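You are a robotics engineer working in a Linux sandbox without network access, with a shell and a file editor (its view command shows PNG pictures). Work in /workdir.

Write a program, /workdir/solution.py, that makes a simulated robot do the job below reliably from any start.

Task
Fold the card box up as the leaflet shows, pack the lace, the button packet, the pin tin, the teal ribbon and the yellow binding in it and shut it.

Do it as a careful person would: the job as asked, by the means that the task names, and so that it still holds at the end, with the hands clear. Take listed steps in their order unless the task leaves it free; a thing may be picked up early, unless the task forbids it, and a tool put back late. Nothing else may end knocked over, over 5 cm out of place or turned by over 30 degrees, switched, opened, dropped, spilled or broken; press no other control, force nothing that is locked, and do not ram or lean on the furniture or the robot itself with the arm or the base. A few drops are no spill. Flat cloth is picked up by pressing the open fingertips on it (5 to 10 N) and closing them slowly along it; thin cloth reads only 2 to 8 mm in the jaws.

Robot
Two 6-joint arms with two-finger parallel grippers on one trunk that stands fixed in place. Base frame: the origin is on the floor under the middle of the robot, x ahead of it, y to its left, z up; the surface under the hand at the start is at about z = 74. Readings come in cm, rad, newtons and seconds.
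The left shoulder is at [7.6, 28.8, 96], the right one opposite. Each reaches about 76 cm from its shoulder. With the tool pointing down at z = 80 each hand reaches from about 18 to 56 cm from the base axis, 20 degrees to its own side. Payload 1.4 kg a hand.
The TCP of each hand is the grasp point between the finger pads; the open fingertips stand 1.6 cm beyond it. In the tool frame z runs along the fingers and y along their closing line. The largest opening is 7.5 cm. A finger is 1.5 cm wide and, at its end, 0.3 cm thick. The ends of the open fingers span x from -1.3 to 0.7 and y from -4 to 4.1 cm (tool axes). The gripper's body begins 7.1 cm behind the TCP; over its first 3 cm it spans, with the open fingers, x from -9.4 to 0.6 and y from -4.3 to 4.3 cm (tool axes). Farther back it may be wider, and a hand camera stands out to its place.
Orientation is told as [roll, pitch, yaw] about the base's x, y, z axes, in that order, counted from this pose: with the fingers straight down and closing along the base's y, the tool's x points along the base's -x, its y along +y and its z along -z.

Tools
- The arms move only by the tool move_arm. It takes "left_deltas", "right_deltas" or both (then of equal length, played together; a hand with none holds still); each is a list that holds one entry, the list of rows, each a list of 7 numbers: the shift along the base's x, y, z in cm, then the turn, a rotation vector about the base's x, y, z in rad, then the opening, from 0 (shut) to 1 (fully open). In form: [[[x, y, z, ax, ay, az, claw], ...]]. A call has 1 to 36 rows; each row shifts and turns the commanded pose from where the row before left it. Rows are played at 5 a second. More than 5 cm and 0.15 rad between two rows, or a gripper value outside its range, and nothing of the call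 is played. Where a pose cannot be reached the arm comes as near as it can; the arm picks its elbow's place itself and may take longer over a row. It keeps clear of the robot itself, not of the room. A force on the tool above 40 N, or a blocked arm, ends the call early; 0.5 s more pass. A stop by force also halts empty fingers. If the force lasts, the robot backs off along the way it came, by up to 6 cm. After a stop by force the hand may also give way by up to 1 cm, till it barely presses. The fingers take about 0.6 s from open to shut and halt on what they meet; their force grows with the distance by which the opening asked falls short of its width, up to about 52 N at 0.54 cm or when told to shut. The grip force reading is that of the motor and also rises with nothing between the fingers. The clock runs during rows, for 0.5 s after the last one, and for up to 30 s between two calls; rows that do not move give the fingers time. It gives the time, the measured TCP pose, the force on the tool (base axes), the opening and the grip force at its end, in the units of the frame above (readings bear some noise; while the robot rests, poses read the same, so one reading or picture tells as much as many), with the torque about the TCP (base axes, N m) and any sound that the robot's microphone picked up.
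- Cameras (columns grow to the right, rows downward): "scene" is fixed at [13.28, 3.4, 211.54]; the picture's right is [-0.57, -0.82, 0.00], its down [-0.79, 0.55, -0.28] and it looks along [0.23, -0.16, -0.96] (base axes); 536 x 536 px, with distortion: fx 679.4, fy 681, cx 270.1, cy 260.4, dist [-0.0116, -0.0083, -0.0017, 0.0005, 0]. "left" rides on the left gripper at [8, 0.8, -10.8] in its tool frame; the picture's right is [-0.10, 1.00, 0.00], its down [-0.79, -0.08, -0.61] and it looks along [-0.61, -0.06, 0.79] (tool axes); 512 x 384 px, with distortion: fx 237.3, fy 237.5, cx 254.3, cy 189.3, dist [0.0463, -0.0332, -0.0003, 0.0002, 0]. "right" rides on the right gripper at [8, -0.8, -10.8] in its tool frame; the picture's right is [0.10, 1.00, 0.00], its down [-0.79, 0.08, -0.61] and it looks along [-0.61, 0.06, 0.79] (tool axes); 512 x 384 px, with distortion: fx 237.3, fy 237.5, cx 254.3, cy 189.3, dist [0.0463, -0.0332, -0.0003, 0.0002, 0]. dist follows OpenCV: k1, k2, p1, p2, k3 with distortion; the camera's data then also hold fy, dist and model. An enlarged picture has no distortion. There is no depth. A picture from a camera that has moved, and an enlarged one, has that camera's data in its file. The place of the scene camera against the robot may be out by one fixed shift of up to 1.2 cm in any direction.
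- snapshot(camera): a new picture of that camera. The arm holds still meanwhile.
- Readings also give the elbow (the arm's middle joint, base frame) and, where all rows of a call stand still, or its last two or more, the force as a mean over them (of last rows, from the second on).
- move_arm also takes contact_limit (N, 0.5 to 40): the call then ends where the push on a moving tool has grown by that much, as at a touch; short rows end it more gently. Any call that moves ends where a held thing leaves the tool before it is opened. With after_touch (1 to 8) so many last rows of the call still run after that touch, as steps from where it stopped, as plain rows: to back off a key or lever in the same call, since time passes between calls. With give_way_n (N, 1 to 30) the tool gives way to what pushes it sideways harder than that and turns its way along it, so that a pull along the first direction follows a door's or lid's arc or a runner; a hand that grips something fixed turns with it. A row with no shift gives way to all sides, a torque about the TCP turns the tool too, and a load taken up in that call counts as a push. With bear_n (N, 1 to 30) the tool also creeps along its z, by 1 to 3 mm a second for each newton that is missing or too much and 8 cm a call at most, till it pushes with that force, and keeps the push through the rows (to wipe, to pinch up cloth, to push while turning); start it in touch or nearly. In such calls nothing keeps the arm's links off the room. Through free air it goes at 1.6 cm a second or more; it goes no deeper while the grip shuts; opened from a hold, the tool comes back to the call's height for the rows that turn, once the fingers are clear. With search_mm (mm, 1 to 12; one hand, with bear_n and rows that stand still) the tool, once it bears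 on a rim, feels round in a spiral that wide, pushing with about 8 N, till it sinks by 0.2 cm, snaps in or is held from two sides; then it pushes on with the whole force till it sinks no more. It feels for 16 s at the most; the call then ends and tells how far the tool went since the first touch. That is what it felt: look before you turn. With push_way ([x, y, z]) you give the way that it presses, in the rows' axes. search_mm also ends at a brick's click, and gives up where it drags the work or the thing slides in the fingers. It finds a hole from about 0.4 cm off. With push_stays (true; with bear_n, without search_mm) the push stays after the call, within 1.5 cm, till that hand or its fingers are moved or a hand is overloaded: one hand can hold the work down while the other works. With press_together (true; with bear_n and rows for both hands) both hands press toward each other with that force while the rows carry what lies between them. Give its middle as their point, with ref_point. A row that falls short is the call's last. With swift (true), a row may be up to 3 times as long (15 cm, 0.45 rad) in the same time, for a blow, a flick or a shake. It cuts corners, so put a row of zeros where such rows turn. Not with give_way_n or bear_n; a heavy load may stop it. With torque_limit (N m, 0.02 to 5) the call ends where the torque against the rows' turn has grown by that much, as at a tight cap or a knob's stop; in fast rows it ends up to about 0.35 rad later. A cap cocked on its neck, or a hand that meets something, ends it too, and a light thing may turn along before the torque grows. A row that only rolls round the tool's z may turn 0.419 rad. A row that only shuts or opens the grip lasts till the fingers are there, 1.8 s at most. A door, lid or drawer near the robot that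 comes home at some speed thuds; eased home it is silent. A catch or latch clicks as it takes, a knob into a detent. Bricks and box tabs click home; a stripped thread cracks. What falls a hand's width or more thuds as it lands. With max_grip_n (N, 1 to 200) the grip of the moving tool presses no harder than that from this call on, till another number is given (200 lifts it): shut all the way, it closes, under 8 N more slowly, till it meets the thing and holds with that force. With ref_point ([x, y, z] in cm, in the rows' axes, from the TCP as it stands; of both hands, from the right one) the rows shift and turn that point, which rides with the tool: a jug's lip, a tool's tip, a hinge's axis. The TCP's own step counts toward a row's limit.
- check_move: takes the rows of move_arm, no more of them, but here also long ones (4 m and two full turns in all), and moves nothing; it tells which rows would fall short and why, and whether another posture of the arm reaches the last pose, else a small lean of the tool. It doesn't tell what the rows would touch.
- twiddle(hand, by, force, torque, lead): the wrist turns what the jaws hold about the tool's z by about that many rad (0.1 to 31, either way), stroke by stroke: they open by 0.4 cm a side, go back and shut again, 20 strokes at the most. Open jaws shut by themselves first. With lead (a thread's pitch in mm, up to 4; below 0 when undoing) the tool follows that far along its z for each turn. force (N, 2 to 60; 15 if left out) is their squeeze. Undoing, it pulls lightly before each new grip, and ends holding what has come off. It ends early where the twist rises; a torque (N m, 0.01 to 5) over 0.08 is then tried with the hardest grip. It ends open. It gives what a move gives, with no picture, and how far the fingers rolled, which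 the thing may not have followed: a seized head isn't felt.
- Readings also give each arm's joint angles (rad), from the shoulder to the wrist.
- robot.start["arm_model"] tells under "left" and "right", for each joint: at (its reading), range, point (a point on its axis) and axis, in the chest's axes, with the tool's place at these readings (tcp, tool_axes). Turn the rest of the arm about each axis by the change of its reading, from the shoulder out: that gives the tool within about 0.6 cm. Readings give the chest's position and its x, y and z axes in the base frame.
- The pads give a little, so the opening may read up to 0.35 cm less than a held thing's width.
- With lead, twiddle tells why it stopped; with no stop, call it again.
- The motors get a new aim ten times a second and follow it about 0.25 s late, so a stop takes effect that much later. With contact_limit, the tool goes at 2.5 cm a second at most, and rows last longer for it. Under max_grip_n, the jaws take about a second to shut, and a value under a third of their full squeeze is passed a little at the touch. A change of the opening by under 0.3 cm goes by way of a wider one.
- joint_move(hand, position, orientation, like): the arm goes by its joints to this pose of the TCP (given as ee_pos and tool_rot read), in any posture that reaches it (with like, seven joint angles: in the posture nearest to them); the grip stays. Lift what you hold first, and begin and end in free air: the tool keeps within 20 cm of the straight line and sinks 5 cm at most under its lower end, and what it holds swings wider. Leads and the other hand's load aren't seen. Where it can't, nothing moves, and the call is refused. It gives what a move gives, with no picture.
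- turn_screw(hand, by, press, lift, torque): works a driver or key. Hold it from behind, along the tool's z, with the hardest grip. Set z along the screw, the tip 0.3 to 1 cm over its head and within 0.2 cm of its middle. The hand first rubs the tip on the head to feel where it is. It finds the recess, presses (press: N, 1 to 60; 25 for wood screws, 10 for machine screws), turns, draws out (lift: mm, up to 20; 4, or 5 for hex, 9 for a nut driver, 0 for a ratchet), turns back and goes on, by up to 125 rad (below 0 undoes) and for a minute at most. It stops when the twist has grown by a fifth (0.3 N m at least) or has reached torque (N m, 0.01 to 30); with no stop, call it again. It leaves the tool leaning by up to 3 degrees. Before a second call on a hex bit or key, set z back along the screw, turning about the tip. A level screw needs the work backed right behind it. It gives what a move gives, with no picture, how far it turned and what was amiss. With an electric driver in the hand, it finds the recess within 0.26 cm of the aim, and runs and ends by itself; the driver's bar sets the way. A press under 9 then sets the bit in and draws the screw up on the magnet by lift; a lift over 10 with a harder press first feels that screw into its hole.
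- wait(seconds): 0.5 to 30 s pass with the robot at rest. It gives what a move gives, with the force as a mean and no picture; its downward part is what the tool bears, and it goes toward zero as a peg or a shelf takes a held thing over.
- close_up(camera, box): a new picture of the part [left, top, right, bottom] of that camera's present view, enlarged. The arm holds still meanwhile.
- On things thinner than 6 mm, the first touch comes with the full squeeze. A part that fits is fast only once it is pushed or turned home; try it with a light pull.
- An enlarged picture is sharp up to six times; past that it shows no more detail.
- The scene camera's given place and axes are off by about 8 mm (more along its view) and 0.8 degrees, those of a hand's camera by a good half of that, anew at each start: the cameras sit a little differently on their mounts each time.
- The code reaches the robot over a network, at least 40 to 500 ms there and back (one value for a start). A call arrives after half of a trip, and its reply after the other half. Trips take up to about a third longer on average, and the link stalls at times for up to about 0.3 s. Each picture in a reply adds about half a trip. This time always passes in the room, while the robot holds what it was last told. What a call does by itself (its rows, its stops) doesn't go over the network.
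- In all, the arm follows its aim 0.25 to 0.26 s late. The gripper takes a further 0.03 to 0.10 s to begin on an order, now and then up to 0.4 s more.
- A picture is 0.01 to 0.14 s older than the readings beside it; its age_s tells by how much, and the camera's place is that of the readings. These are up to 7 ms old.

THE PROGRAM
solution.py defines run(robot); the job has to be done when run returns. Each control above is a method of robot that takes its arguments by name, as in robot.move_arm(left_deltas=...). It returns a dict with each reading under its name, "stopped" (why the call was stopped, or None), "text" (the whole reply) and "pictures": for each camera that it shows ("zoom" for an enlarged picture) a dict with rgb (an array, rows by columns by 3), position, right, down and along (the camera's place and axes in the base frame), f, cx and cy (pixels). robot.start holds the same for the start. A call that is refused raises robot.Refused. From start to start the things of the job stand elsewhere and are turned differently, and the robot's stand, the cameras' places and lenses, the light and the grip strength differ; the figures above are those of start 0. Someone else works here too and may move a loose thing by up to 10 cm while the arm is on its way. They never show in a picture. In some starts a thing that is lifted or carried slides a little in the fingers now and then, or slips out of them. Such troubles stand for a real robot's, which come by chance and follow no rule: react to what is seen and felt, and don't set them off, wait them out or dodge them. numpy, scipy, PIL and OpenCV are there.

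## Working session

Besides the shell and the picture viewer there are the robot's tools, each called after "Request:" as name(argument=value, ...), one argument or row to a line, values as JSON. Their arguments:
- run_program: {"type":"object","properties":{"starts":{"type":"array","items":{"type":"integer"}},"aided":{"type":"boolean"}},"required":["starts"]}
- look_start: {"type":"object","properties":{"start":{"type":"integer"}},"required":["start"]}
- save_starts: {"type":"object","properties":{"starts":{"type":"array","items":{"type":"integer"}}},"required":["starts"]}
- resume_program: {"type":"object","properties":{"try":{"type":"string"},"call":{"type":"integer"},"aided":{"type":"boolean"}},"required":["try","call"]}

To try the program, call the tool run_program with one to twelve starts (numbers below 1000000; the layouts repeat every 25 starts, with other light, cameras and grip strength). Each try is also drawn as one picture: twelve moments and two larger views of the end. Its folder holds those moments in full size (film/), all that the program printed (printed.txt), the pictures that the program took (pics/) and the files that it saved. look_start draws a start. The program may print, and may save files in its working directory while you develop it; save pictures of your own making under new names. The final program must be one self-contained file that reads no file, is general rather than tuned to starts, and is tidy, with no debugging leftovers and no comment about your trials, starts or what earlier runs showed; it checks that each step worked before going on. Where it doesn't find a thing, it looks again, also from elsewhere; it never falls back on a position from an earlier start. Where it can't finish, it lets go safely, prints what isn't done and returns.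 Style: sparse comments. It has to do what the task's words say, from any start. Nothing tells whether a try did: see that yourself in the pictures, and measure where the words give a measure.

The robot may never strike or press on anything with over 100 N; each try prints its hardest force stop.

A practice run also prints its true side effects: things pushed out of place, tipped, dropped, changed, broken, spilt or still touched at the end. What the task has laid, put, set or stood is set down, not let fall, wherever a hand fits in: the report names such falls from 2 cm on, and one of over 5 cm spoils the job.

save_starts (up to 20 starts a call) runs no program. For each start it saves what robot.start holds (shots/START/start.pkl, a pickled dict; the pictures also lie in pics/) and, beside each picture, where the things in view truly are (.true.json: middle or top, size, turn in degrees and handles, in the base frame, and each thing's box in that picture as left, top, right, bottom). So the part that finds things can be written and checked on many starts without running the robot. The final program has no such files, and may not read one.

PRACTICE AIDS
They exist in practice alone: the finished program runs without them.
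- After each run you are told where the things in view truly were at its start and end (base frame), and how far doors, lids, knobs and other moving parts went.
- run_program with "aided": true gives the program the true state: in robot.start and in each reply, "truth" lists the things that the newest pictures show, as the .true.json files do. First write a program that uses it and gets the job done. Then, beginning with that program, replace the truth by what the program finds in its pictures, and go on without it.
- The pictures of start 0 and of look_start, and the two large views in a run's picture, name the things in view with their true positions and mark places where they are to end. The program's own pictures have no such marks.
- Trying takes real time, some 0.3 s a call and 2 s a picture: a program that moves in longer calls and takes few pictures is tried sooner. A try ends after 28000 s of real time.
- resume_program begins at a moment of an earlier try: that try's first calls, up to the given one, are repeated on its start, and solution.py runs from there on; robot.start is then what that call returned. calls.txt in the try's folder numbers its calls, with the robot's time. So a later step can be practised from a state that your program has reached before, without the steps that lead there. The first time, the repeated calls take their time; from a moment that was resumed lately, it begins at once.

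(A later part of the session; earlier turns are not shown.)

Request:
run_program(
  starts=[125,127,128,130,131,134,139,140,141,142,144,148],
)

```text
start 125: the program ran to its end; ended at 1943 s after 968 calls; force stops 0; side effects: none; picture: runs/119_start125/film.png
truly, at the start (base frame, cm): card box middle [48.7, -11.3, 74.1], turned 39.0 degrees; lace middle [51.1, 27.0, 74.9], turned 42.0 degrees; card box inside top [48.6, -11.2, 74.3], turned 39.0 degrees; button packet middle [61.8, 9.2, 74.9], turned -35.0 degrees; pin tin middle [64.5, -29.8, 74.9], turned 90.0 degrees; teal ribbon middle [36.5, -30.5, 74.9], turned 99.0 degrees; yellow binding middle [51.0, -45.5, 74.9], turned -67.0 degrees; card box lid flap middle [29.8, 12.3, 74.1], turned to 0.0 degrees (shut 90.0, open 0.0); card box right lid wing middle [43.8, 11.6, 74.1], turned to 0.0 degrees (shut 90.0, open 0.0); card box left front ear middle [46.4, -26.9, 74.1], turned to -0.0 degrees (shut 90.0, open 0.0)
truly, at the end (base frame, cm): card box middle [38.9, -9.4, 74.1], turned 9.0 degrees; card box inside top [38.9, -9.3, 74.3], turned 9.0 degrees; card box wall top middle [40.2, -17.2, 79.0], turned to 80.9 degrees (shut 90.0, open 0.0); card box front wall middle [40.2, -17.5, 76.6], turned to 89.5 degrees (shut 90.0, open 0.0); card box left front ear middle [34.0, -18.2, 76.6], turned to 89.6 degrees (shut 90.0, open 0.0); card box lid flap middle [40.1, -16.4, 77.1], turned to 87.3 degrees (shut 90.0, open 0.0); card box inner wall middle [40.1, -16.8, 76.7], turned to 98.2 degrees (shut 90.0, open 0.0); card box left back ear middle [31.2, -2.8, 76.6], turned to 89.6 degrees (shut 90.0, open 0.0); card box back wall middle [37.6, -1.3, 76.6], turned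 to 87.4 degrees (shut 90.0, open 0.0); card box lid middle [38.8, -8.7, 79.0], turned to 92.3 degrees (shut 90.0, open 0.0); card box left lid wing middle [30.2, -10.5, 77.2], turned to 87.6 degrees (shut 90.0, open 0.0); card box left side middle [29.8, -10.9, 76.6], turned to 89.1 degrees (shut 90.0, open 0.0); card box right lid wing middle [47.5, -7.6, 77.2], turned to 87.6 degrees (shut 90.0, open 0.0); card box right side middle [48.0, -7.9, 76.6], turned to 89.1 degrees (shut 90.0, open 0.0)
truly, parts that move: card box lid flap turns from 90 (shut) to 0 (open) degrees: 0 at the start, -17.9 to 110.3 on the way, 87.3 at the end; card box right lid wing turns from 90 (shut) to 0 (open) degrees: 0 at the start, 0 to 160.2 on the way, 87.6 at the end; card box left front ear turns from 90 (shut) to 0 (open) degrees: -0 at the start, -35.8 to 159.9 on the way, 89.6 at the end; card box left side turns from 90 (shut) to 0 (open) degrees: 0 at the start, -0.2 to 149.4 on the way, 89.1 at the end; card box wall top turns from 90 (shut) to 0 (open) degrees: -0 at the start, -0 to 98.5 on the way, 80.9 at the end; card box inner wall turns from 90 (shut) to 0 (open) degrees: 0 at the start, 0 to 109.5 on the way, 98.2 at the end; card box front wall turns from 90 (shut) to 0 (open) degrees: -0 at the start, -0 to 91 on the way, 89.5 at the end; card box left back ear turns from 90 (shut) to 0 (open) degrees: 0 at the start, -18.7 to 168.3 on the way, 89.6 at the end

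start 127: the program ran to its end; ended at 1428 s after 800 calls; force stops 0; side effects: none; picture: runs/119_start127/film.png
truly, at the start (base frame, cm): card box middle [46.7, -11.4, 74.1], turned -6.0 degrees; lace middle [55.1, 39.9, 74.9], turned -161.0 degrees; card box inside top [46.7, -11.2, 74.3], turned -6.0 degrees; button packet middle [30.8, 16.4, 74.9], turned 57.0 degrees; pin tin middle [36.9, -34.0, 74.9], turned -116.0 degrees; teal ribbon middle [33.4, -44.6, 74.9], turned 108.0 degrees; yellow binding middle [54.9, -37.7, 74.9], turned 74.0 degrees; card box left front ear middle [34.1, -20.8, 74.1], turned to -0.0 degrees (shut 90.0, open 0.0); card box left back ear middle [36.4, 0.3, 74.1], turned to 0.0 degrees (shut 90.0, open 0.0); card box inner wall middle [45.0, -27.3, 74.1], turned to 0.0 degrees (shut 90.0, open 0.0); card box wall top middle [45.3, -24.6, 74.1], turned to -0.0 degrees (shut 90.0, open 0.0); card box front wall middle [45.6, -21.9, 74.1], turned to -0.0 degrees (shut 90.0, open 0.0); card box left lid wing middle [38.5, 10.6, 74.1], turned to 0.0 degrees (shut 90.0, open 0.0); card box left side middle [35.2, -10.1, 74.1], turned to 0.0 degrees (shut 90.0, open 0.0); card box back wall middle [47.9, -0.9, 74.1], turned to -0.0 degrees (shut 90.0, open 0.0); card box lid middle [49.0, 9.1, 74.1], turned to 0.0 degrees (shut 90.0, open 0.0)
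truly, at the end (base frame, cm): card box middle [39.0, -9.7, 74.1], turned 9.0 degrees; card box wall top middle [40.3, -17.5, 79.0], turned to 81.2 degrees (shut 90.0, open 0.0); card box left front ear middle [34.1, -18.5, 76.6], turned to 89.6 degrees (shut 90.0, open 0.0); card box lid flap middle [40.1, -16.7, 77.2], turned to 87.6 degrees (shut 90.0, open 0.0); card box front wall middle [40.3, -17.8, 76.6], turned to 89.5 degrees (shut 90.0, open 0.0); card box inner wall middle [40.2, -17.1, 76.7], turned to 97.8 degrees (shut 90.0, open 0.0); card box lid middle [38.9, -9.0, 79.0], turned to 92.0 degrees (shut 90.0, open 0.0); card box left lid wing middle [30.3, -10.7, 77.2], turned to 87.6 degrees (shut 90.0, open 0.0); card box right front ear middle [46.4, -16.5, 76.6], turned to 89.6 degrees (shut 90.0, open 0.0); card box left side middle [30.0, -11.2, 76.6], turned to 89.1 degrees (shut 90.0, open 0.0); card box back wall middle [37.7, -1.6, 76.6], turned to 87.3 degrees (shut 90.0, open 0.0); card box right back ear middle [44.2, -1.0, 76.6], turned to 89.6 degrees (shut 90.0, open 0.0); card box left back ear middle [31.4, -3.0, 76.6], turned to 89.6 degrees (shut 90.0, open 0.0); card box right lid wing middle [47.6, -8.0, 77.2], turned to 87.6 degrees (shut 90.0, open 0.0); card box right side middle [48.1, -8.3, 76.6], turned to 89.1 degrees (shut 90.0, open 0.0)
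truly, parts that move: card box left front ear turns from 90 (shut) to 0 (open) degrees: -0 at the start, -35.6 to 156 on the way, 89.6 at the end; card box left back ear turns from 90 (shut) to 0 (open) degrees: 0 at the start, -16.6 to 159.6 on the way, 89.6 at the end; card box inner wall turns from 90 (shut) to 0 (open) degrees: 0 at the start, 0 to 110.1 on the way, 97.8 at the end; card box wall top turns from 90 (shut) to 0 (open) degrees: -0 at the start, -0 to 97.9 on the way, 81.2 at the end; card box front wall turns from 90 (shut) to 0 (open) degrees: -0 at the start, -0 to 91.6 on the way, 89.5 at the end; card box left lid wing turns from 90 (shut) to 0 (open) degrees: 0 at the start, 0 to 163.8 on the way, 87.6 at the end; card box left side turns from 90 (shut) to 0 (open) degrees: 0 at the start, 0 to 149 on the way, 89.1 at the end; card box back wall turns from 90 (shut) to 0 (open) degrees: -0 at the start, -1.4 to 90.5 on the way, 87.3 at the end

start 128: the program ran to its end; ended at 1883 s after 939 calls; force stops 0; side effects: none; picture: runs/119_start128/film.png
truly, at the start (base frame, cm): card box middle [46.7, -10.8, 74.1], turned 1.0 degrees; lace middle [36.4, 32.1, 74.9], turned 79.0 degrees; card box inside top [46.7, -10.7, 74.3], turned 1.0 degrees; button packet middle [30.0, 20.0, 74.9], turned 120.0 degrees; pin tin middle [59.8, -44.4, 74.9], turned -32.0 degrees; teal ribbon middle [28.9, -41.7, 74.9], turned 4.0 degrees; yellow binding middle [46.0, -38.3, 74.9], turned -77.0 degrees; card box left front ear middle [35.4, -21.8, 74.1], turned to -0.0 degrees (shut 90.0, open 0.0); card box left back ear middle [34.9, -0.6, 74.1], turned to 0.0 degrees (shut 90.0, open 0.0); card box left lid wing middle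 [35.7, 9.9, 74.1], turned to 0.0 degrees (shut 90.0, open 0.0); card box left side middle [35.2, -11.1, 74.1], turned to 0.0 degrees (shut 90.0, open 0.0); card box wall top middle [47.0, -24.1, 74.1], turned to -0.0 degrees (shut 90.0, open 0.0); card box inner wall middle [47.1, -26.8, 74.1], turned to 0.0 degrees (shut 90.0, open 0.0); card box front wall middle [47.0, -21.4, 74.1], turned to -0.0 degrees (shut 90.0, open 0.0); card box back wall middle [46.5, -0.3, 74.1], turned to -0.0 degrees (shut 90.0, open 0.0); card box lid middle [46.2, 9.8, 74.1], turned to 0.0 degrees (shut 90.0, open 0.0)
truly, at the end (base frame, cm): card box middle [38.8, -8.4, 74.1], turned 10.0 degrees; card box wall top middle [40.2, -16.1, 79.0], turned to 82.0 degrees (shut 90.0, open 0.0); card box left front ear middle [34.0, -17.2, 76.6], turned to 89.6 degrees (shut 90.0, open 0.0); card box back wall middle [37.4, -0.3, 76.6], turned to 88.6 degrees (shut 90.0, open 0.0); card box lid flap middle [40.1, -15.4, 77.2], turned to 89.1 degrees (shut 90.0, open 0.0); card box left back ear middle [31.1, -1.8, 76.6], turned to 89.5 degrees (shut 90.0, open 0.0); card box front wall middle [40.3, -16.5, 76.6], turned to 89.4 degrees (shut 90.0, open 0.0); card box inner wall middle [40.1, -15.8, 76.7], turned to 97.0 degrees (shut 90.0, open 0.0); card box lid middle [38.7, -7.8, 79.0], turned to 90.7 degrees (shut 90.0, open 0.0); card box left lid wing middle [30.2, -9.6, 77.2], turned to 87.6 degrees (shut 90.0, open 0.0); card box left side middle [29.8, -10.0, 76.6], turned to 89.1 degrees (shut 90.0, open 0.0); card box right front ear middle [46.4, -15.0, 76.6], turned to 89.6 degrees (shut 90.0, open 0.0); card box right lid wing middle [47.4, -6.6, 77.2], turned to 87.6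 degrees (shut 90.0, open 0.0); card box right side middle [47.9, -6.8, 76.6], turned to 89.1 degrees (shut 90.0, open 0.0); leaflet middle [75.0, -6.2, 87.3], turned -97.0 degrees
truly, parts that move: card box left front ear turns from 90 (shut) to 0 (open) degrees: -0 at the start, -37 to 159.4 on the way, 89.6 at the end; card box left back ear turns from 90 (shut) to 0 (open) degrees: 0 at the start, -37 to 168.1 on the way, 89.5 at the end; card box left lid wing turns from 90 (shut) to 0 (open) degrees: 0 at the start, 0 to 161 on the way, 87.6 at the end; card box left side turns from 90 (shut) to 0 (open) degrees: 0 at the start, 0 to 149.5 on the way, 89.1 at the end; card box wall top turns from 90 (shut) to 0 (open) degrees: -0 at the start, -0 to 98.3 on the way, 82 at the end; card box inner wall turns from 90 (shut) to 0 (open) degrees: 0 at the start, 0 to 108.6 on the way, 97 at the end; card box front wall turns from 90 (shut) to 0 (open) degrees: -0 at the start, -0 to 90.7 on the way, 89.4 at the end; card box back wall turns from 90 (shut) to 0 (open) degrees: -0 at the start, -1.5 to 90.5 on the way, 88.6 at the end

start 130: the program ran to its end; ended at 1825 s after 905 calls; force stops 0; side effects: none; picture: runs/119_start130/film.png
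truly, at the start (base frame, cm): card box middle [42.7, -2.3, 74.1], turned 33.0 degrees; lace middle [64.9, 43.0, 74.9], turned 114.0 degrees; card box inside top [42.6, -2.2, 74.3], turned 33.0 degrees; button packet middle [51.6, 31.9, 74.9], turned 135.0 degrees; pin tin middle [56.2, -25.9, 74.9], turned -115.0 degrees; teal ribbon middle [39.7, -36.2, 74.9], turned -129.0 degrees; yellow binding middle [31.7, -24.4, 74.9], turned -89.0 degrees; card box lid middle [31.5, 15.0, 74.1], turned to -0.0 degrees (shut 90.0, open 0.0); card box left lid wing middle [22.5, 9.5, 74.1], turned to 0.0 degrees (shut 90.0, open 0.0); card box back wall middle [37.0, 6.6, 74.1], turned to -0.0 degrees (shut 90.0, open 0.0); card box lid flap middle [26.3, 23.0, 74.1], turned to 0.0 degrees (shut 90.0, open 0.0); card box right lid wing middle [40.2, 21.0, 74.1], turned to 0.0 degrees (shut 90.0, open 0.0); card box left back ear middle [27.3, 0.2, 74.1], turned to 0.0 degrees (shut 90.0, open 0.0); card box right back ear middle [46.7, 12.8, 74.1], turned to 0.0 degrees (shut 90.0, open 0.0); card box left side middle [33.0, -8.6, 74.1], turned to 0.0 degrees (shut 90.0, open 0.0); card box right side middle [52.4, 4.0, 74.1], turned to 0.0 degrees (shut 90.0, open 0.0)
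truly, at the end (base frame, cm): card box middle [38.6, -8.8, 74.1], turned 10.0 degrees; card box inside top [38.6, -8.6, 74.3], turned 10.0 degrees; card box wall top middle [40.0, -16.5, 79.0], turned to 80.7 degrees (shut 90.0, open 0.0); card box front wall middle [40.1, -16.8, 76.6], turned to 89.5 degrees (shut 90.0, open 0.0); card box lid flap middle [39.9, -15.7, 77.0], turned to 86.9 degrees (shut 90.0, open 0.0); card box inner wall middle [39.9, -16.1, 76.7], turned to 98.3 degrees (shut 90.0, open 0.0); card box back wall middle [37.1, -0.7, 76.6], turned to 87.4 degrees (shut 90.0, open 0.0); card box left front ear middle [33.8, -17.6, 76.6], turned to 89.6 degrees (shut 90.0, open 0.0); card box right back ear middle [43.6, 0.1, 76.6], turned to 89.6 degrees (shut 90.0, open 0.0); card box left back ear middle [30.8, -2.2, 76.6], turned to 89.6 degrees (shut 90.0, open 0.0); card box lid middle [38.5, -8.1, 78.9], turned to 92.7 degrees (shut 90.0, open 0.0); card box right lid wing middle [47.2, -6.8, 77.1], turned to 87.7 degrees (shut 90.0, open 0.0); card box left lid wing middle [29.9, -10.0, 77.1], turned to 87.7 degrees (shut 90.0, open 0.0); card box left side middle [29.6, -10.4, 76.6], turned to 89.2 degrees (shut 90.0, open 0.0); card box right side middle [47.6, -7.1, 76.6], turned to 89.2 degrees (shut 90.0, open 0.0); leaflet middle [80.7, 0.6, 87.3], turned -77.0 degrees
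truly, parts that move: card box lid turns from 90 (shut) to 0 (open) degrees: -0 at the start, -3.3 to 92.7 on the way, 92.7 at the end; card box left lid wing turns from 90 (shut) to 0 (open) degrees: 0 at the start, 0 to 162.8 on the way, 87.7 at the end; card box back wall turns from 90 (shut) to 0 (open) degrees: -0 at the start, -1.4 to 90.5 on the way, 87.4 at the end; card box lid flap turns from 90 (shut) to 0 (open) degrees: 0 at the start, -15.7 to 107.7 on the way, 86.9 at the end; card box right lid wing turns from 90 (shut) to 0 (open) degrees: 0 at the start, 0 to 161.4 on the way, 87.7 at the end; card box left back ear turns from 90 (shut) to 0 (open) degrees: 0 at the start, -44.8 to 163.5 on the way, 89.6 at the end; card box right back ear turns from 90 (shut) to 0 (open) degrees: 0 at the start, -30.2 to 168.7 on the way, 89.6 at the end; card box left side turns from 90 (shut) to 0 (open) degrees: 0 at the start, 0 to 151.8 on the way, 89.2 at the end

start 131: the program ran to its end; ended at 1782 s after 792 calls; force stops 0; side effects: none; picture: runs/119_start131/film.png
truly, at the start (base frame, cm): card box middle [49.2, -11.8, 74.1], turned 12.0 degrees; lace middle [51.2, 34.4, 74.9], turned -86.0 degrees; card box inside top [49.1, -11.6, 74.3], turned 12.0 degrees; button packet middle [71.0, 32.6, 74.9], turned -90.0 degrees; pin tin middle [39.0, -35.6, 74.9], turned 112.0 degrees; teal ribbon middle [61.4, -42.0, 74.9], turned 150.0 degrees; yellow binding middle [65.0, -32.3, 74.9], turned -24.0 degrees; card box left lid wing middle [34.5, 6.5, 74.1], turned to 0.0 degrees (shut 90.0, open 0.0); card box left front ear middle [40.1, -24.7, 74.1], turned to -0.0 degrees (shut 90.0, open 0.0); card box left side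 middle [37.9, -14.2, 74.1], turned to 0.0 degrees (shut 90.0, open 0.0); card box lid middle [44.9, 8.4, 74.1], turned to 0.0 degrees (shut 90.0, open 0.0); card box lid flap middle [42.9, 17.7, 74.1], turned to 0.0 degrees (shut 90.0, open 0.0); card box left back ear middle [35.7, -3.9, 74.1], turned to 0.0 degrees (shut 90.0, open 0.0); card box back wall middle [47.0, -1.5, 74.1], turned to -0.0 degrees (shut 90.0, open 0.0); card box front wall middle [51.4, -22.2, 74.1], turned to -0.0 degrees (shut 90.0, open 0.0); card box wall top middle [51.9, -24.8, 74.1], turned to -0.0 degrees (shut 90.0, open 0.0)
truly, at the end (base frame, cm): card box middle [38.6, -8.5, 74.1], turned 11.0 degrees; card box wall top middle [40.1, -16.2, 79.0], turned to 80.3 degrees (shut 90.0, open 0.0); card box left front ear middle [34.0, -17.5, 76.6], turned to 89.6 degrees (shut 90.0, open 0.0); card box lid flap middle [40.0, -15.5, 77.1], turned to 88.4 degrees (shut 90.0, open 0.0); card box front wall middle [40.2, -16.6, 76.6], turned to 89.5 degrees (shut 90.0, open 0.0); card box inner wall middle [40.1, -15.9, 76.7], turned to 98.8 degrees (shut 90.0, open 0.0); card box lid middle [38.5, -7.9, 79.0], turned to 91.3 degrees (shut 90.0, open 0.0); card box left lid wing middle [29.9, -10.0, 77.2], turned to 87.6 degrees (shut 90.0, open 0.0); card box left back ear middle [30.7, -2.1, 76.6], turned to 89.5 degrees (shut 90.0, open 0.0); card box left side middle [29.6, -10.3, 76.6], turned to 89.1 degrees (shut 90.0, open 0.0); card box right front ear middle [46.3, -15.0, 76.6], turned to 89.6 degrees (shut 90.0, open 0.0); card box back wall middle [37.0, -0.5, 76.6], turned to 88.3 degrees (shut 90.0, open 0.0); card box right lid wing middle [47.2, -6.5, 77.2], turned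 to 87.6 degrees (shut 90.0, open 0.0); card box right side middle [47.6, -6.7, 76.6], turned to 89.1 degrees (shut 90.0, open 0.0); card box right back ear middle [43.4, 0.4, 76.6], turned to 89.5 degrees (shut 90.0, open 0.0)
truly, parts that move: card box left lid wing turns from 90 (shut) to 0 (open) degrees: 0 at the start, 0 to 164 on the way, 87.6 at the end; card box left front ear turns from 90 (shut) to 0 (open) degrees: -0 at the start, -49.3 to 161.5 on the way, 89.6 at the end; card box left side turns from 90 (shut) to 0 (open) degrees: 0 at the start, -1.4 to 153.2 on the way, 89.1 at the end; card box lid turns from 90 (shut) to 0 (open) degrees: 0 at the start, -10 to 91.3 on the way, 91.3 at the end; card box lid flap turns from 90 (shut) to 0 (open) degrees: 0 at the start, -18.5 to 111.9 on the way, 88.4 at the end; card box left back ear turns from 90 (shut) to 0 (open) degrees: 0 at the start, -49.2 to 172 on the way, 89.5 at the end; card box back wall turns from 90 (shut) to 0 (open) degrees: -0 at the start, -1.4 to 90.5 on the way, 88.3 at the end; card box front wall turns from 90 (shut) to 0 (open) degrees: -0 at the start, -0 to 90.6 on the way, 89.5 at the end

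start 134: the program ran to its end; ended at 1408 s after 566 calls; force stops 0; side effects: none; picture: runs/119_start134/film.png
truly, at the start (base frame, cm): card box middle [45.8, -10.4, 74.1], turned -22.0 degrees; lace middle [43.8, 27.6, 74.9], turned 79.0 degrees; card box inside top [45.8, -10.3, 74.3], turned -22.0 degrees; button packet middle [56.3, 34.0, 74.9], turned -146.0 degrees; pin tin middle [53.2, -45.4, 74.9], turned 106.0 degrees; teal ribbon middle [40.0, -42.0, 74.9], turned -115.0 degrees; yellow binding middle [70.1, -27.9, 74.9], turned -177.0 degrees; card box left back ear middle [39.1, 3.7, 74.1], turned to 0.0 degrees (shut 90.0, open 0.0); card box left lid wing middle [44.0, 12.9, 74.1], turned to 0.0 degrees (shut 90.0, open 0.0); card box left front ear middle [31.0, -15.9, 74.1], turned to -0.0 degrees (shut 90.0, open 0.0); card box wall top middle [40.7, -22.7, 74.1], turned to -0.0 degrees (shut 90.0, open 0.0); card box front wall middle [41.7, -20.2, 74.1], turned to -0.0 degrees (shut 90.0, open 0.0); card box inner wall middle [39.7, -25.2, 74.1], turned to 0.0 degrees (shut 90.0, open 0.0); card box left side middle [35.1, -6.0, 74.1], turned to 0.0 degrees (shut 90.0, open 0.0); card box back wall middle [49.8, -0.7, 74.1], turned to -0.0 degrees (shut 90.0, open 0.0); card box lid middle [53.7, 8.6, 74.1], turned to 0.0 degrees (shut 90.0, open 0.0)
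truly, at the end (base frame, cm): card box middle [42.5, -9.5, 74.2], turned -4.0 degrees; lace middle [44.7, 34.4, 74.9], turned 7.0 degrees; card box inside top [42.6, -9.3, 74.3], turned -4.0 degrees; button packet middle [56.3, 34.0, 74.9], turned -146.0 degrees; pin tin middle [53.2, -45.4, 74.9], turned 106.0 degrees; teal ribbon middle [40.0, -42.0, 74.9], turned -115.0 degrees; yellow binding middle [70.1, -27.9, 74.9], turned -177.0 degrees; card box inner wall middle [41.5, -25.4, 74.2], turned to -0.0 degrees (shut 90.0, open 0.0); card box lid flap middle [44.5, 20.7, 74.2], turned to 0.3 degrees (shut 90.0, open 0.0); card box wall top middle [41.7, -22.8, 74.2], turned to 0.0 degrees (shut 90.0, open 0.0); card box left front ear middle [30.3, -19.4, 74.2], turned to 0.1 degrees (shut 90.0, open 0.0); card box front wall middle [41.8, -20.0, 74.2], turned to 0.0 degrees (shut 90.0, open 0.0); card box left lid wing middle [33.4, 12.1, 74.2], turned to 0.4 degrees (shut 90.0, open 0.0); card box lid middle [43.9, 11.1, 74.1], turned to 0.0 degrees (shut 90.0, open 0.0); card box right front ear middle [53.4, -21.0, 74.2], turned to 0.0 degrees (shut 90.0, open 0.0); card box left side middle [31.0, -8.7, 74.2], turned to 0.3 degrees (shut 90.0, open 0.0)
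truly, parts that move: card box left back ear turns from 90 (shut) to 0 (open) degrees: 0 at the start, 0 to 0 on the way, 0 at the end; card box left lid wing turns from 90 (shut) to 0 (open) degrees: 0 at the start, 0 to 0.4 on the way, 0.4 at the end; card box left front ear turns from 90 (shut) to 0 (open) degrees: -0 at the start, -0 to 0.1 on the way, 0.1 at the end; card box wall top turns from 90 (shut) to 0 (open) degrees: -0 at the start, -0 to -0 on the way, 0 at the end; card box front wall turns from 90 (shut) to 0 (open) degrees: -0 at the start, -0 to 0.1 on the way, 0 at the end; card box inner wall turns from 90 (shut) to 0 (open) degrees: 0 at the start, 0 to 0 on the way, -0 at the end; card box left side turns from 90 (shut) to 0 (open) degrees: 0 at the start, 0 to 0.3 on the way, 0.3 at the end; card box back wall turns from 90 (shut) to 0 (open) degrees: -0 at the start, -0 to -0 on the way, -0 at the end
Not done: fold up the box, pack the lace, pack the button packet, pack the pin tin, pack the teal ribbon, pack the yellow binding, shut the lid (the blank cannot be brought into place)

start 139: the program ran to its end; ended at 1669 s after 825 calls; force stops 0; side effects: none; picture: runs/119_start139/film.png
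truly, at the start (base frame, cm): card box middle [40.1, -4.6, 74.1], turned 10.0 degrees; lace middle [35.9, 34.5, 74.9], turned 166.0 degrees; card box inside top [40.1, -4.4, 74.3], turned 10.0 degrees; button packet middle [62.3, 33.9, 74.9], turned -16.0 degrees; pin tin middle [60.5, -25.9, 74.9], turned -12.0 degrees; teal ribbon middle [42.0, -30.7, 74.9], turned 151.0 degrees; yellow binding middle [49.5, -43.3, 74.9], turned 73.0 degrees; card box left front ear middle [30.6, -17.2, 74.1], turned to -0.0 degrees (shut 90.0, open 0.0); card box left back ear middle [26.9, 3.7, 74.1], turned to 0.0 degrees (shut 90.0, open 0.0); card box wall top middle [42.5, -17.7, 74.1], turned to -0.0 degrees (shut 90.0, open 0.0); card box inner wall middle [42.9, -20.3, 74.1], turned to 0.0 degrees (shut 90.0, open 0.0); card box left lid wing middle [26.0, 14.1, 74.1], turned to 0.0 degrees (shut 90.0, open 0.0); card box front wall middle [42.0, -15.0, 74.1], turned to -0.0 degrees (shut 90.0, open 0.0); card box back wall middle [38.2, 5.8, 74.1], turned to -0.0 degrees (shut 90.0, open 0.0); card box left side middle [28.7, -6.6, 74.1], turned to 0.0 degrees (shut 90.0, open 0.0); card box lid middle [36.4, 15.7, 74.1], turned to 0.0 degrees (shut 90.0, open 0.0)
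truly, at the end (base frame, cm): card box middle [38.8, -8.1, 74.1], turned 14.0 degrees; card box inside top [38.7, -7.9, 74.3], turned 14.0 degrees; card box wall top middle [40.6, -15.7, 79.0], turned to 80.7 degrees (shut 90.0, open 0.0); card box left front ear middle [34.5, -17.2, 76.6], turned to 89.6 degrees (shut 90.0, open 0.0); card box front wall middle [40.7, -16.0, 76.6], turned to 89.5 degrees (shut 90.0, open 0.0); card box back wall middle [36.8, -0.1, 76.6], turned to 88.7 degrees (shut 90.0, open 0.0); card box right back ear middle [43.2, 1.1, 76.6], turned to 89.5 degrees (shut 90.0, open 0.0); card box lid flap middle [40.4, -14.9, 77.0], turned to 88.5 degrees (shut 90.0, open 0.0); card box inner wall middle [40.5, -15.3, 76.7], turned to 98.3 degrees (shut 90.0, open 0.0); card box left back ear middle [30.6, -2.0, 76.6], turned to 89.5 degrees (shut 90.0, open 0.0); card box lid middle [38.6, -7.5, 78.9], turned to 91.4 degrees (shut 90.0, open 0.0); card box left lid wing middle [30.2, -9.8, 77.1], turned to 87.7 degrees (shut 90.0, open 0.0); card box right lid wing middle [47.2, -5.7, 77.1], turned to 87.7 degrees (shut 90.0, open 0.0); card box left side middle [29.8, -10.2, 76.6], turned to 89.1 degrees (shut 90.0, open 0.0); card box right side middle [47.7, -5.9, 76.6], turned to 89.1 degrees (shut 90.0, open 0.0); leaflet middle [78.5, -5.6, 87.3], turned -96.0 degrees
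truly, parts that move: card box left front ear turns from 90 (shut) to 0 (open) degrees: -0 at the start, -75.5 to 164.6 on the way, 89.6 at the end; card box left back ear turns from 90 (shut) to 0 (open) degrees: 0 at the start, -75.4 to 169 on the way, 89.5 at the end; card box wall top turns from 90 (shut) to 0 (open) degrees: -0 at the start, -0 to 98 on the way, 80.7 at the end; card box inner wall turns from 90 (shut) to 0 (open) degrees: 0 at the start, -0.1 to 110.5 on the way, 98.3 at the end; card box left lid wing turns from 90 (shut) to 0 (open) degrees: 0 at the start, 0 to 163.5 on the way, 87.7 at the end; card box front wall turns from 90 (shut) to 0 (open) degrees: -0 at the start, -0 to 90.6 on the way, 89.5 at the end; card box back wall turns from 90 (shut) to 0 (open) degrees: -0 at the start, -1.6 to 90.5 on the way, 88.7 at the end; card box left side turns from 90 (shut) to 0 (open) degrees: 0 at the start, 0 to 160.5 on the way, 89.1 at the end

start 140: the program ran to its end; ended at 1565 s after 807 calls; force stops 0; side effects: none; picture: runs/119_start140/film.png
truly, at the start (base frame, cm): card box middle [46.5, -19.2, 74.1], turned -4.0 degrees; lace middle [47.1, 41.0, 74.9], turned -78.0 degrees; card box inside top [46.5, -19.0, 74.3], turned -4.0 degrees; button packet middle [40.2, 21.8, 74.9], turned -125.0 degrees; pin tin middle [54.1, -46.4, 74.9], turned -77.0 degrees; teal ribbon middle [39.2, -42.4, 74.9], turned 58.0 degrees; yellow binding middle [48.6, -56.6, 74.9], turned 16.0 degrees; card box left lid wing middle [37.4, 2.4, 74.1], turned to 0.0 degrees (shut 90.0, open 0.0); card box left back ear middle [35.7, -7.9, 74.1], turned to 0.0 degrees (shut 90.0, open 0.0); card box lid middle [47.9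, 1.4, 74.1], turned to 0.0 degrees (shut 90.0, open 0.0); card box left side middle [35.0, -18.4, 74.1], turned to 0.0 degrees (shut 90.0, open 0.0); card box back wall middle [47.2, -8.6, 74.1], turned to -0.0 degrees (shut 90.0, open 0.0); card box lid flap middle [48.5, 11.0, 74.1], turned to 0.0 degrees (shut 90.0, open 0.0); card box right lid wing middle [58.4, 1.0, 74.1], turned to 0.0 degrees (shut 90.0, open 0.0); card box left front ear middle [34.3, -29.1, 74.1], turned to -0.0 degrees (shut 90.0, open 0.0); card box inner wall middle [45.4, -35.1, 74.1], turned to 0.0 degrees (shut 90.0, open 0.0)
truly, at the end (base frame, cm): card box middle [39.9, -7.9, 74.1], turned 12.0 degrees; card box inside top [39.9, -7.7, 74.3], turned 12.0 degrees; card box wall top middle [41.5, -15.6, 79.0], turned to 80.2 degrees (shut 90.0, open 0.0); card box front wall middle [41.6, -15.9, 76.6], turned to 89.5 degrees (shut 90.0, open 0.0); card box left front ear middle [35.4, -16.9, 76.6], turned to 89.6 degrees (shut 90.0, open 0.0); card box lid flap middle [41.4, -14.8, 77.0], turned to 87.0 degrees (shut 90.0, open 0.0); card box inner wall middle [41.5, -15.2, 76.7], turned to 98.8 degrees (shut 90.0, open 0.0); card box back wall middle [38.2, 0.2, 76.6], turned to 87.4 degrees (shut 90.0, open 0.0); card box left back ear middle [32.0, -1.5, 76.6], turned to 89.5 degrees (shut 90.0, open 0.0); card box right back ear middle [44.7, 1.1, 76.6], turned to 89.5 degrees (shut 90.0, open 0.0); card box lid middle [39.8, -7.2, 79.0], turned to 92.6 degrees (shut 90.0, open 0.0); card box left lid wing middle [31.2, -9.3, 77.1], turned to 87.7 degrees (shut 90.0, open 0.0); card box left side middle [30.9, -9.8, 76.6], turned to 89.2 degrees (shut 90.0, open 0.0); card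 box right lid wing middle [48.4, -5.7, 77.1], turned to 87.7 degrees (shut 90.0, open 0.0); card box right side middle [48.9, -6.0, 76.6], turned to 89.2 degrees (shut 90.0, open 0.0); leaflet middle [75.7, -21.1, 87.3], turned -98.0 degrees
truly, parts that move: card box left lid wing turns from 90 (shut) to 0 (open) degrees: 0 at the start, 0 to 164.3 on the way, 87.7 at the end; card box left back ear turns from 90 (shut) to 0 (open) degrees: 0 at the start, -54.3 to 167.8 on the way, 89.5 at the end; card box lid turns from 90 (shut) to 0 (open) degrees: 0 at the start, -10.9 to 92.6 on the way, 92.6 at the end; card box left side turns from 90 (shut) to 0 (open) degrees: 0 at the start, -0.5 to 154.3 on the way, 89.2 at the end; card box back wall turns from 90 (shut) to 0 (open) degrees: -0 at the start, -1.4 to 90.5 on the way, 87.4 at the end; card box lid flap turns from 90 (shut) to 0 (open) degrees: 0 at the start, -18.5 to 110.8 on the way, 87 at the end; card box right lid wing turns from 90 (shut) to 0 (open) degrees: 0 at the start, 0 to 160.7 on the way, 87.7 at the end; card box left front ear turns from 90 (shut) to 0 (open) degrees: -0 at the start, -54.3 to 161.8 on the way, 89.6 at the end

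start 141: the program ran to its end; ended at 1687 s after 879 calls; force stops 0; side effects: none; picture: runs/119_start141/film.png
truly, at the start (base frame, cm): card box middle [43.3, -2.4, 74.1], turned -22.0 degrees; lace middle [41.5, 36.8, 74.9], turned 18.0 degrees; card box inside top [43.3, -2.3, 74.3], turned -22.0 degrees; button packet middle [54.8, 33.7, 74.9], turned -90.0 degrees; pin tin middle [51.2, -27.0, 74.9], turned -145.0 degrees; teal ribbon middle [65.9, -18.4, 74.9], turned -84.0 degrees; yellow binding middle [39.3, -32.0, 74.9], turned -55.0 degrees; card box inner wall middle [37.2, -17.2, 74.1], turned to 0.0 degrees (shut 90.0, open 0.0); card box wall top middle [38.3, -14.7, 74.1], turned to -0.0 degrees (shut 90.0, open 0.0); card box left back ear middle [36.5, 11.7, 74.1], turned to 0.0 degrees (shut 90.0, open 0.0); card box front wall middle [39.3, -12.2, 74.1], turned to -0.0 degrees (shut 90.0, open 0.0); card box left lid wing middle [41.4, 21.0, 74.1], turned to 0.0 degrees (shut 90.0, open 0.0); card box left front ear middle [28.5, -8.0, 74.1], turned to -0.0 degrees (shut 90.0, open 0.0); card box right front ear middle [49.9, -16.7, 74.1], turned to -0.0 degrees (shut 90.0, open 0.0); card box back wall middle [47.2, 7.4, 74.1], turned to -0.0 degrees (shut 90.0, open 0.0); card box lid middle [51.0, 16.7, 74.1], turned to 0.0 degrees (shut 90.0, open 0.0)
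truly, at the end (base frame, cm): card box middle [39.7, -7.6, 74.1], turned 12.0 degrees; card box wall top middle [41.4, -15.3, 79.0], turned to 81.4 degrees (shut 90.0, open 0.0); card box left front ear middle [35.3, -16.6, 76.6], turned to 89.6 degrees (shut 90.0, open 0.0); card box lid flap middle [41.2, -14.5, 77.0], turned to 86.9 degrees (shut 90.0, open 0.0); card box front wall middle [41.5, -15.6, 76.6], turned to 89.5 degrees (shut 90.0, open 0.0); card box inner wall middle [41.3, -14.9, 76.7], turned to 97.7 degrees (shut 90.0, open 0.0); card box lid middle [39.6, -6.9, 78.9], turned to 92.7 degrees (shut 90.0, open 0.0); card box left lid wing middle [31.1, -9.1, 77.1], turned to 87.7 degrees (shut 90.0, open 0.0); card box left side middle [30.7, -9.6, 76.6], turned to 89.2 degrees (shut 90.0, open 0.0); card box right front ear middle [47.5, -13.9, 76.6], turned to 89.6 degrees (shut 90.0, open 0.0); card box left back ear middle [31.7, -1.3, 76.6], turned to 89.6 degrees (shut 90.0, open 0.0); card box right lid wing middle [48.2, -5.3, 77.1], turned to 87.7 degrees (shut 90.0, open 0.0); card box back wall middle [38.0, 0.5, 76.6], turned to 87.4 degrees (shut 90.0, open 0.0); card box right side middle [48.7, -5.7, 76.6], turned to 89.2 degrees (shut 90.0, open 0.0); card box right back ear middle [44.4, 1.4, 76.6], turned to 89.6 degrees (shut 90.0, open 0.0)
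truly, parts that move: card box inner wall turns from 90 (shut) to 0 (open) degrees: 0 at the start, 0 to 110.4 on the way, 97.7 at the end; card box wall top turns from 90 (shut) to 0 (open) degrees: -0 at the start, -0 to 97.5 on the way, 81.4 at the end; card box left back ear turns from 90 (shut) to 0 (open) degrees: 0 at the start, -69.4 to 166.3 on the way, 89.6 at the end; card box front wall turns from 90 (shut) to 0 (open) degrees: -0 at the start, -0 to 91.6 on the way, 89.5 at the end; card box left lid wing turns from 90 (shut) to 0 (open) degrees: 0 at the start, 0 to 163.3 on the way, 87.7 at the end; card box left front ear turns from 90 (shut) to 0 (open) degrees: -0 at the start, -69.4 to 158.3 on the way, 89.6 at the end; card box right front ear turns from 90 (shut) to 0 (open) degrees: -0 at the start, -27.6 to 155.2 on the way, 89.6 at the end; card box back wall turns from 90 (shut) to 0 (open) degrees: -0 at the start, -1.5 to 90.5 on the way, 87.4 at the end

start 142: the program ran to its end; ended at 1971 s after 928 calls; force stops 0; side effects: none; picture: runs/119_start142/film.png
truly, at the start (base frame, cm): card box middle [33.5, -6.4, 74.1], turned 29.0 degrees; lace middle [33.7, 31.6, 74.9], turned 45.0 degrees; card box inside top [33.4, -6.2, 74.3], turned 29.0 degrees; button packet middle [23.2, 41.3, 74.9], turned 172.0 degrees; pin tin middle [34.5, -43.2, 74.9], turned 170.0 degrees; teal ribbon middle [50.7, -29.8, 74.9], turned 164.0 degrees; yellow binding middle [28.6, -35.2, 74.9], turned 50.0 degrees; card box left front ear middle [28.5, -21.3, 74.1], turned to -0.0 degrees (shut 90.0, open 0.0); card box inner wall middle [41.1, -20.4, 74.1], turned to -0.0 degrees (shut 90.0, open 0.0); card box wall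 top middle [39.8, -18.1, 74.1], turned to -0.0 degrees (shut 90.0, open 0.0); card box front wall middle [38.5, -15.7, 74.1], turned to -0.0 degrees (shut 90.0, open 0.0); card box left side middle [23.3, -11.9, 74.1], turned to 0.0 degrees (shut 90.0, open 0.0); card box right front ear middle [48.8, -10.3, 74.1], turned to -0.0 degrees (shut 90.0, open 0.0); card box right side middle [43.6, -0.8, 74.1], turned to 0.0 degrees (shut 90.0, open 0.0); card box left back ear middle [18.3, -2.7, 74.1], turned to 0.0 degrees (shut 90.0, open 0.0); card box right lid wing middle [32.7, 17.1, 74.1], turned to 0.0 degrees (shut 90.0, open 0.0)
truly, at the end (base frame, cm): card box middle [40.5, -8.9, 74.1], turned 14.0 degrees; card box wall top middle [42.4, -16.5, 79.0], turned to 80.6 degrees (shut 90.0, open 0.0); card box left front ear middle [36.3, -18.0, 76.6], turned to 89.6 degrees (shut 90.0, open 0.0); card box lid flap middle [42.2, -15.7, 77.2], turned to 87.5 degrees (shut 90.0, open 0.0); card box front wall middle [42.5, -16.8, 76.6], turned to 89.5 degrees (shut 90.0, open 0.0); card box inner wall middle [42.3, -16.1, 76.7], turned to 98.4 degrees (shut 90.0, open 0.0); card box lid middle [40.3, -8.2, 79.0], turned to 92.0 degrees (shut 90.0, open 0.0); card box left lid wing middle [31.9, -10.7, 77.2], turned to 87.6 degrees (shut 90.0, open 0.0); card box left side middle [31.6, -11.2, 76.6], turned to 89.1 degrees (shut 90.0, open 0.0); card box back wall middle [38.4, -0.9, 76.6], turned to 87.3 degrees (shut 90.0, open 0.0); card box left back ear middle [32.3, -2.9, 76.6], turned to 89.6 degrees (shut 90.0, open 0.0); card box right back ear middle [44.8, 0.3, 76.6], turned to 89.6 degrees (shut 90.0, open 0.0); card box right lid wing middle [48.9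, -6.4, 77.2], turned to 87.6 degrees (shut 90.0, open 0.0); card box right side middle [49.4, -6.6, 76.6], turned to 89.1 degrees (shut 90.0, open 0.0); leaflet middle [71.5, -8.8, 87.3], turned -96.0 degrees
truly, parts that move: card box left front ear turns from 90 (shut) to 0 (open) degrees: -0 at the start, -45.2 to 158.3 on the way, 89.6 at the end; card box inner wall turns from 90 (shut) to 0 (open) degrees: -0 at the start, -0 to 109.7 on the way, 98.4 at the end; card box wall top turns from 90 (shut) to 0 (open) degrees: -0 at the start, -0 to 98.2 on the way, 80.6 at the end; card box front wall turns from 90 (shut) to 0 (open) degrees: -0 at the start, -0 to 90.7 on the way, 89.5 at the end; card box left side turns from 90 (shut) to 0 (open) degrees: 0 at the start, 0 to 151.7 on the way, 89.1 at the end; card box right front ear turns from 90 (shut) to 0 (open) degrees: -0 at the start, -29.8 to 151.5 on the way, 89.6 at the end; card box right side turns from 90 (shut) to 0 (open) degrees: 0 at the start, 0 to 147.7 on the way, 89.1 at the end; card box left back ear turns from 90 (shut) to 0 (open) degrees: 0 at the start, -45.1 to 164.5 on the way, 89.6 at the end

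start 144: the program ran to its end; ended at 1473 s after 832 calls; force stops 0; side effects: none; picture: runs/119_start144/film.png
truly, at the start (base frame, cm): card box middle [52.6, -19.3, 74.1], turned -19.0 degrees; lace middle [52.9, 23.4, 74.9], turned 62.0 degrees; card box inside top [52.7, -19.2, 74.3], turned -19.0 degrees; button packet middle [68.8, 23.3, 74.9], turned 103.0 degrees; pin tin middle [71.1, -26.8, 74.9], turned 170.0 degrees; teal ribbon middle [39.3, -40.9, 74.9], turned 177.0 degrees; yellow binding middle [64.1, -45.7, 74.9], turned -142.0 degrees; card box left front ear middle [38.3, -25.8, 74.1], turned to -0.0 degrees (shut 90.0, open 0.0); card box left side middle [41.7, -15.6, 74.1], turned to 0.0 degrees (shut 90.0, open 0.0); card box front wall middle [49.3, -29.4, 74.1], turned to -0.0 degrees (shut 90.0, open 0.0); card box wall top middle [48.4, -32.0, 74.1], turned to -0.0 degrees (shut 90.0, open 0.0); card box inner wall middle [47.5, -34.5, 74.1], turned to 0.0 degrees (shut 90.0, open 0.0); card box left back ear middle [45.1, -5.7, 74.1], turned to 0.0 degrees (shut 90.0, open 0.0); card box back wall middle [56.0, -9.3, 74.1], turned to -0.0 degrees (shut 90.0, open 0.0); card box right front ear middle [60.1, -33.2, 74.1], turned to -0.0 degrees (shut 90.0, open 0.0); card box right side middle [63.6, -23.0, 74.1], turned to 0.0 degrees (shut 90.0, open 0.0)
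truly, at the end (base frame, cm): card box middle [40.1, -7.9, 74.1], turned 14.0 degrees; card box inside top [40.0, -7.8, 74.3], turned 14.0 degrees; card box wall top middle [41.9, -15.6, 79.0], turned to 79.8 degrees (shut 90.0, open 0.0); card box back wall middle [38.1, 0.1, 76.6], turned to 87.4 degrees (shut 90.0, open 0.0); card box right back ear middle [44.5, 1.2, 76.6], turned to 89.5 degrees (shut 90.0, open 0.0); card box left front ear middle [35.8, -17.1, 76.6], turned to 89.6 degrees (shut 90.0, open 0.0); card box lid flap middle [41.7, -14.8, 76.9], turned to 86.6 degrees (shut 90.0, open 0.0); card box front wall middle [42.0, -15.9, 76.6], turned to 89.5 degrees (shut 90.0, open 0.0); card box inner wall middle [41.8, -15.2, 76.7], turned to 99.2 degrees (shut 90.0, open 0.0); card box left back ear middle [31.9, -1.9, 76.6], turned to 89.5 degrees (shut 90.0, open 0.0); card box lid middle [39.9, -7.3, 78.9], turned to 93.1 degrees (shut 90.0, open 0.0); card box left lid wing middle [31.4, -9.6, 77.0], turned to 87.7 degrees (shut 90.0, open 0.0); card box left side middle [31.1, -10.1, 76.6], turned to 89.3 degrees (shut 90.0, open 0.0); card box right front ear middle [48.0, -14.1, 76.6], turned to 89.6 degrees (shut 90.0, open 0.0); card box right lid wing middle [48.5, -5.5, 77.0], turned to 87.7 degrees (shut 90.0, open 0.0); card box right side middle [49.0, -5.8, 76.6], turned to 89.3 degrees (shut 90.0, open 0.0)
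truly, parts that move: card box left front ear turns from 90 (shut) to 0 (open) degrees: -0 at the start, -44.7 to 162.6 on the way, 89.6 at the end; card box left side turns from 90 (shut) to 0 (open) degrees: 0 at the start, -0.4 to 151.5 on the way, 89.3 at the end; card box front wall turns from 90 (shut) to 0 (open) degrees: -0 at the start, -0 to 91.6 on the way, 89.5 at the end; card box wall top turns from 90 (shut) to 0 (open) degrees: -0 at the start, -0 to 97.3 on the way, 79.8 at the end; card box inner wall turns from 90 (shut) to 0 (open) degrees: 0 at the start, 0 to 108.7 on the way, 99.2 at the end; card box left back ear turns from 90 (shut) to 0 (open) degrees: 0 at the start, -44.7 to 163.2 on the way, 89.5 at the end; card box back wall turns from 90 (shut) to 0 (open) degrees: -0 at the start, -1.5 to 90.5 on the way, 87.4 at the end; card box right front ear turns from 90 (shut) to 0 (open) degrees: -0 at the start, -24.7 to 154.6 on the way, 89.6 at the end

start 148: the program ran to its end; ended at 2224 s after 1319 calls; force stops 0; side effects: none; picture: runs/119_start148/film.png
truly, at the start (base frame, cm): card box middle [44.6, -18.8, 74.1], turned -16.0 degrees; lace middle [54.6, 22.9, 74.9], turned 94.0 degrees; card box inside top [44.6, -18.6, 74.3], turned -16.0 degrees; button packet middle [31.0, 7.5, 74.9], turned -7.0 degrees; pin tin middle [29.4, -43.6, 74.9], turned 85.0 degrees; teal ribbon middle [43.4, -42.1, 74.9], turned -106.0 degrees; yellow binding middle [38.6, -51.0, 74.9], turned 145.0 degrees; card box left back ear middle [36.4, -5.5, 74.1], turned to 0.0 degrees (shut 90.0, open 0.0); card box left lid wing middle [40.3, 4.3, 74.1], turned to 0.0 degrees (shut 90.0, open 0.0); card box left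 side middle [33.5, -15.6, 74.1], turned to 0.0 degrees (shut 90.0, open 0.0); card box back wall middle [47.5, -8.6, 74.1], turned to -0.0 degrees (shut 90.0, open 0.0); card box lid middle [50.3, 1.0, 74.1], turned to 0.0 degrees (shut 90.0, open 0.0); card box left front ear middle [30.5, -25.9, 74.1], turned to -0.0 degrees (shut 90.0, open 0.0); card box lid flap middle [53.0, 10.3, 74.1], turned to 0.0 degrees (shut 90.0, open 0.0); card box inner wall middle [40.2, -34.2, 74.1], turned to 0.0 degrees (shut 90.0, open 0.0); card box front wall middle [41.7, -28.9, 74.1], turned to -0.0 degrees (shut 90.0, open 0.0)
truly, at the end (base frame, cm): card box middle [40.6, -8.4, 74.1], turned -1.0 degrees; lace middle [48.7, 36.0, 74.9], turned -173.0 degrees; card box inside top [40.6, -8.2, 74.3], turned -1.0 degrees; button packet middle [36.6, 36.1, 74.9], turned 10.0 degrees; pin tin middle [29.4, -43.6, 74.9], turned 85.0 degrees; teal ribbon middle [43.4, -42.1, 74.9], turned -106.0 degrees; yellow binding middle [38.6, -51.0, 74.9], turned 145.0 degrees; card box left front ear middle [28.9, -18.9, 74.2], turned to 0.0 degrees (shut 90.0, open 0.0); card box front wall middle [40.4, -18.9, 74.2], turned to 0.0 degrees (shut 90.0, open 0.0); card box wall top middle [40.4, -21.7, 74.2], turned to 0.0 degrees (shut 90.0, open 0.0); card box left lid wing middle [30.4, 12.7, 74.2], turned to 0.3 degrees (shut 90.0, open 0.0); card box inner wall middle [40.3, -24.4, 74.2], turned to 0.0 degrees (shut 90.0, open 0.0); card box lid flap middle [41.1, 21.9, 74.2], turned to 0.3 degrees (shut 90.0, open 0.0); card box left side middle [29.0, -8.2, 74.2], turned to 0.2 degrees (shut 90.0, open 0.0); card box lid middle [41.0, 12.3, 74.1], turned to -0.0 degrees (shut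 90.0, open 0.0); card box left back ear middle [29.2, 2.4, 74.2], turned to 0.1 degrees (shut 90.0, open 0.0)
truly, parts that move: card box left back ear turns from 90 (shut) to 0 (open) degrees: 0 at the start, 0 to 0.1 on the way, 0.1 at the end; card box left lid wing turns from 90 (shut) to 0 (open) degrees: 0 at the start, 0 to 0.3 on the way, 0.3 at the end; card box left side turns from 90 (shut) to 0 (open) degrees: 0 at the start, 0 to 0.2 on the way, 0.2 at the end; card box back wall turns from 90 (shut) to 0 (open) degrees: -0 at the start, -0 to -0 on the way, 0 at the end; card box lid turns from 90 (shut) to 0 (open) degrees: 0 at the start, 0 to 0 on the way, -0 at the end; card box left front ear turns from 90 (shut) to 0 (open) degrees: -0 at the start, -0 to -0 on the way, 0 at the end; card box lid flap turns from 90 (shut) to 0 (open) degrees: 0 at the start, 0 to 0.3 on the way, 0.3 at the end; card box inner wall turns from 90 (shut) to 0 (open) degrees: 0 at the start, 0 to 0 on the way, 0 at the end
Not done: fold up the box, pack the lace, pack the button packet, pack the pin tin, pack the teal ribbon, pack the yellow binding, shut the lid (the blank cannot be brought into place)
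```

```bash
cd /workdir; cmp solution.py /tmp/solution_119.py && echo same; ls -d runs/119_*; for s in 134 148; do echo == $s; tail -n 12 runs/119_start$s/printed.txt | cut -c1-220; done; ls runs/119_start125/film | tail -5
python3 - <<'E'
from PIL import Image, ImageDraw
import glob,os
ds=sorted(glob.glob('/workdir/runs/119_start*'))
ims=[]
for d in ds:
    fs=sorted(glob.glob(d+'/film/*'))
    if not fs: continue
    im=Image.open(fs[-1]).convert('RGB'); im.thumbnail((480,400))
    ImageDraw.Draw(im).text((4,4),os.path.basename(d)+' '+os.path.basename(fs[-1]),fill=(255,0,0))
    ims.append(im)
W=Image.new('RGB',(480*4,400*3))
for i,im in enumerate(ims): W.paste(im,((i%4)*480,(i//4)*400))
W.save('/tmp/end119.png')
E
```

```text
same
runs/119_start125
runs/119_start127
runs/119_start128
runs/119_start130
runs/119_start131
runs/119_start134
runs/119_start139
runs/119_start140
runs/119_start141
runs/119_start142
runs/119_start144
runs/119_start148
== 134
Not done: fold up the box, pack the lace, pack the button packet, pack the pin tin, pack the teal ribbon, pack the yellow binding, shut the lid (the blank cannot be brought into place)
== 148
Not done: fold up the box, pack the lace, pack the button packet, pack the pin tin, pack the teal ribbon, pack the yellow binding, shut the lid (the blank cannot be brought into place)
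07_1593s.png
08_1663s.png
09_1726s.png
10_1792s.png
11_1943s.png
```

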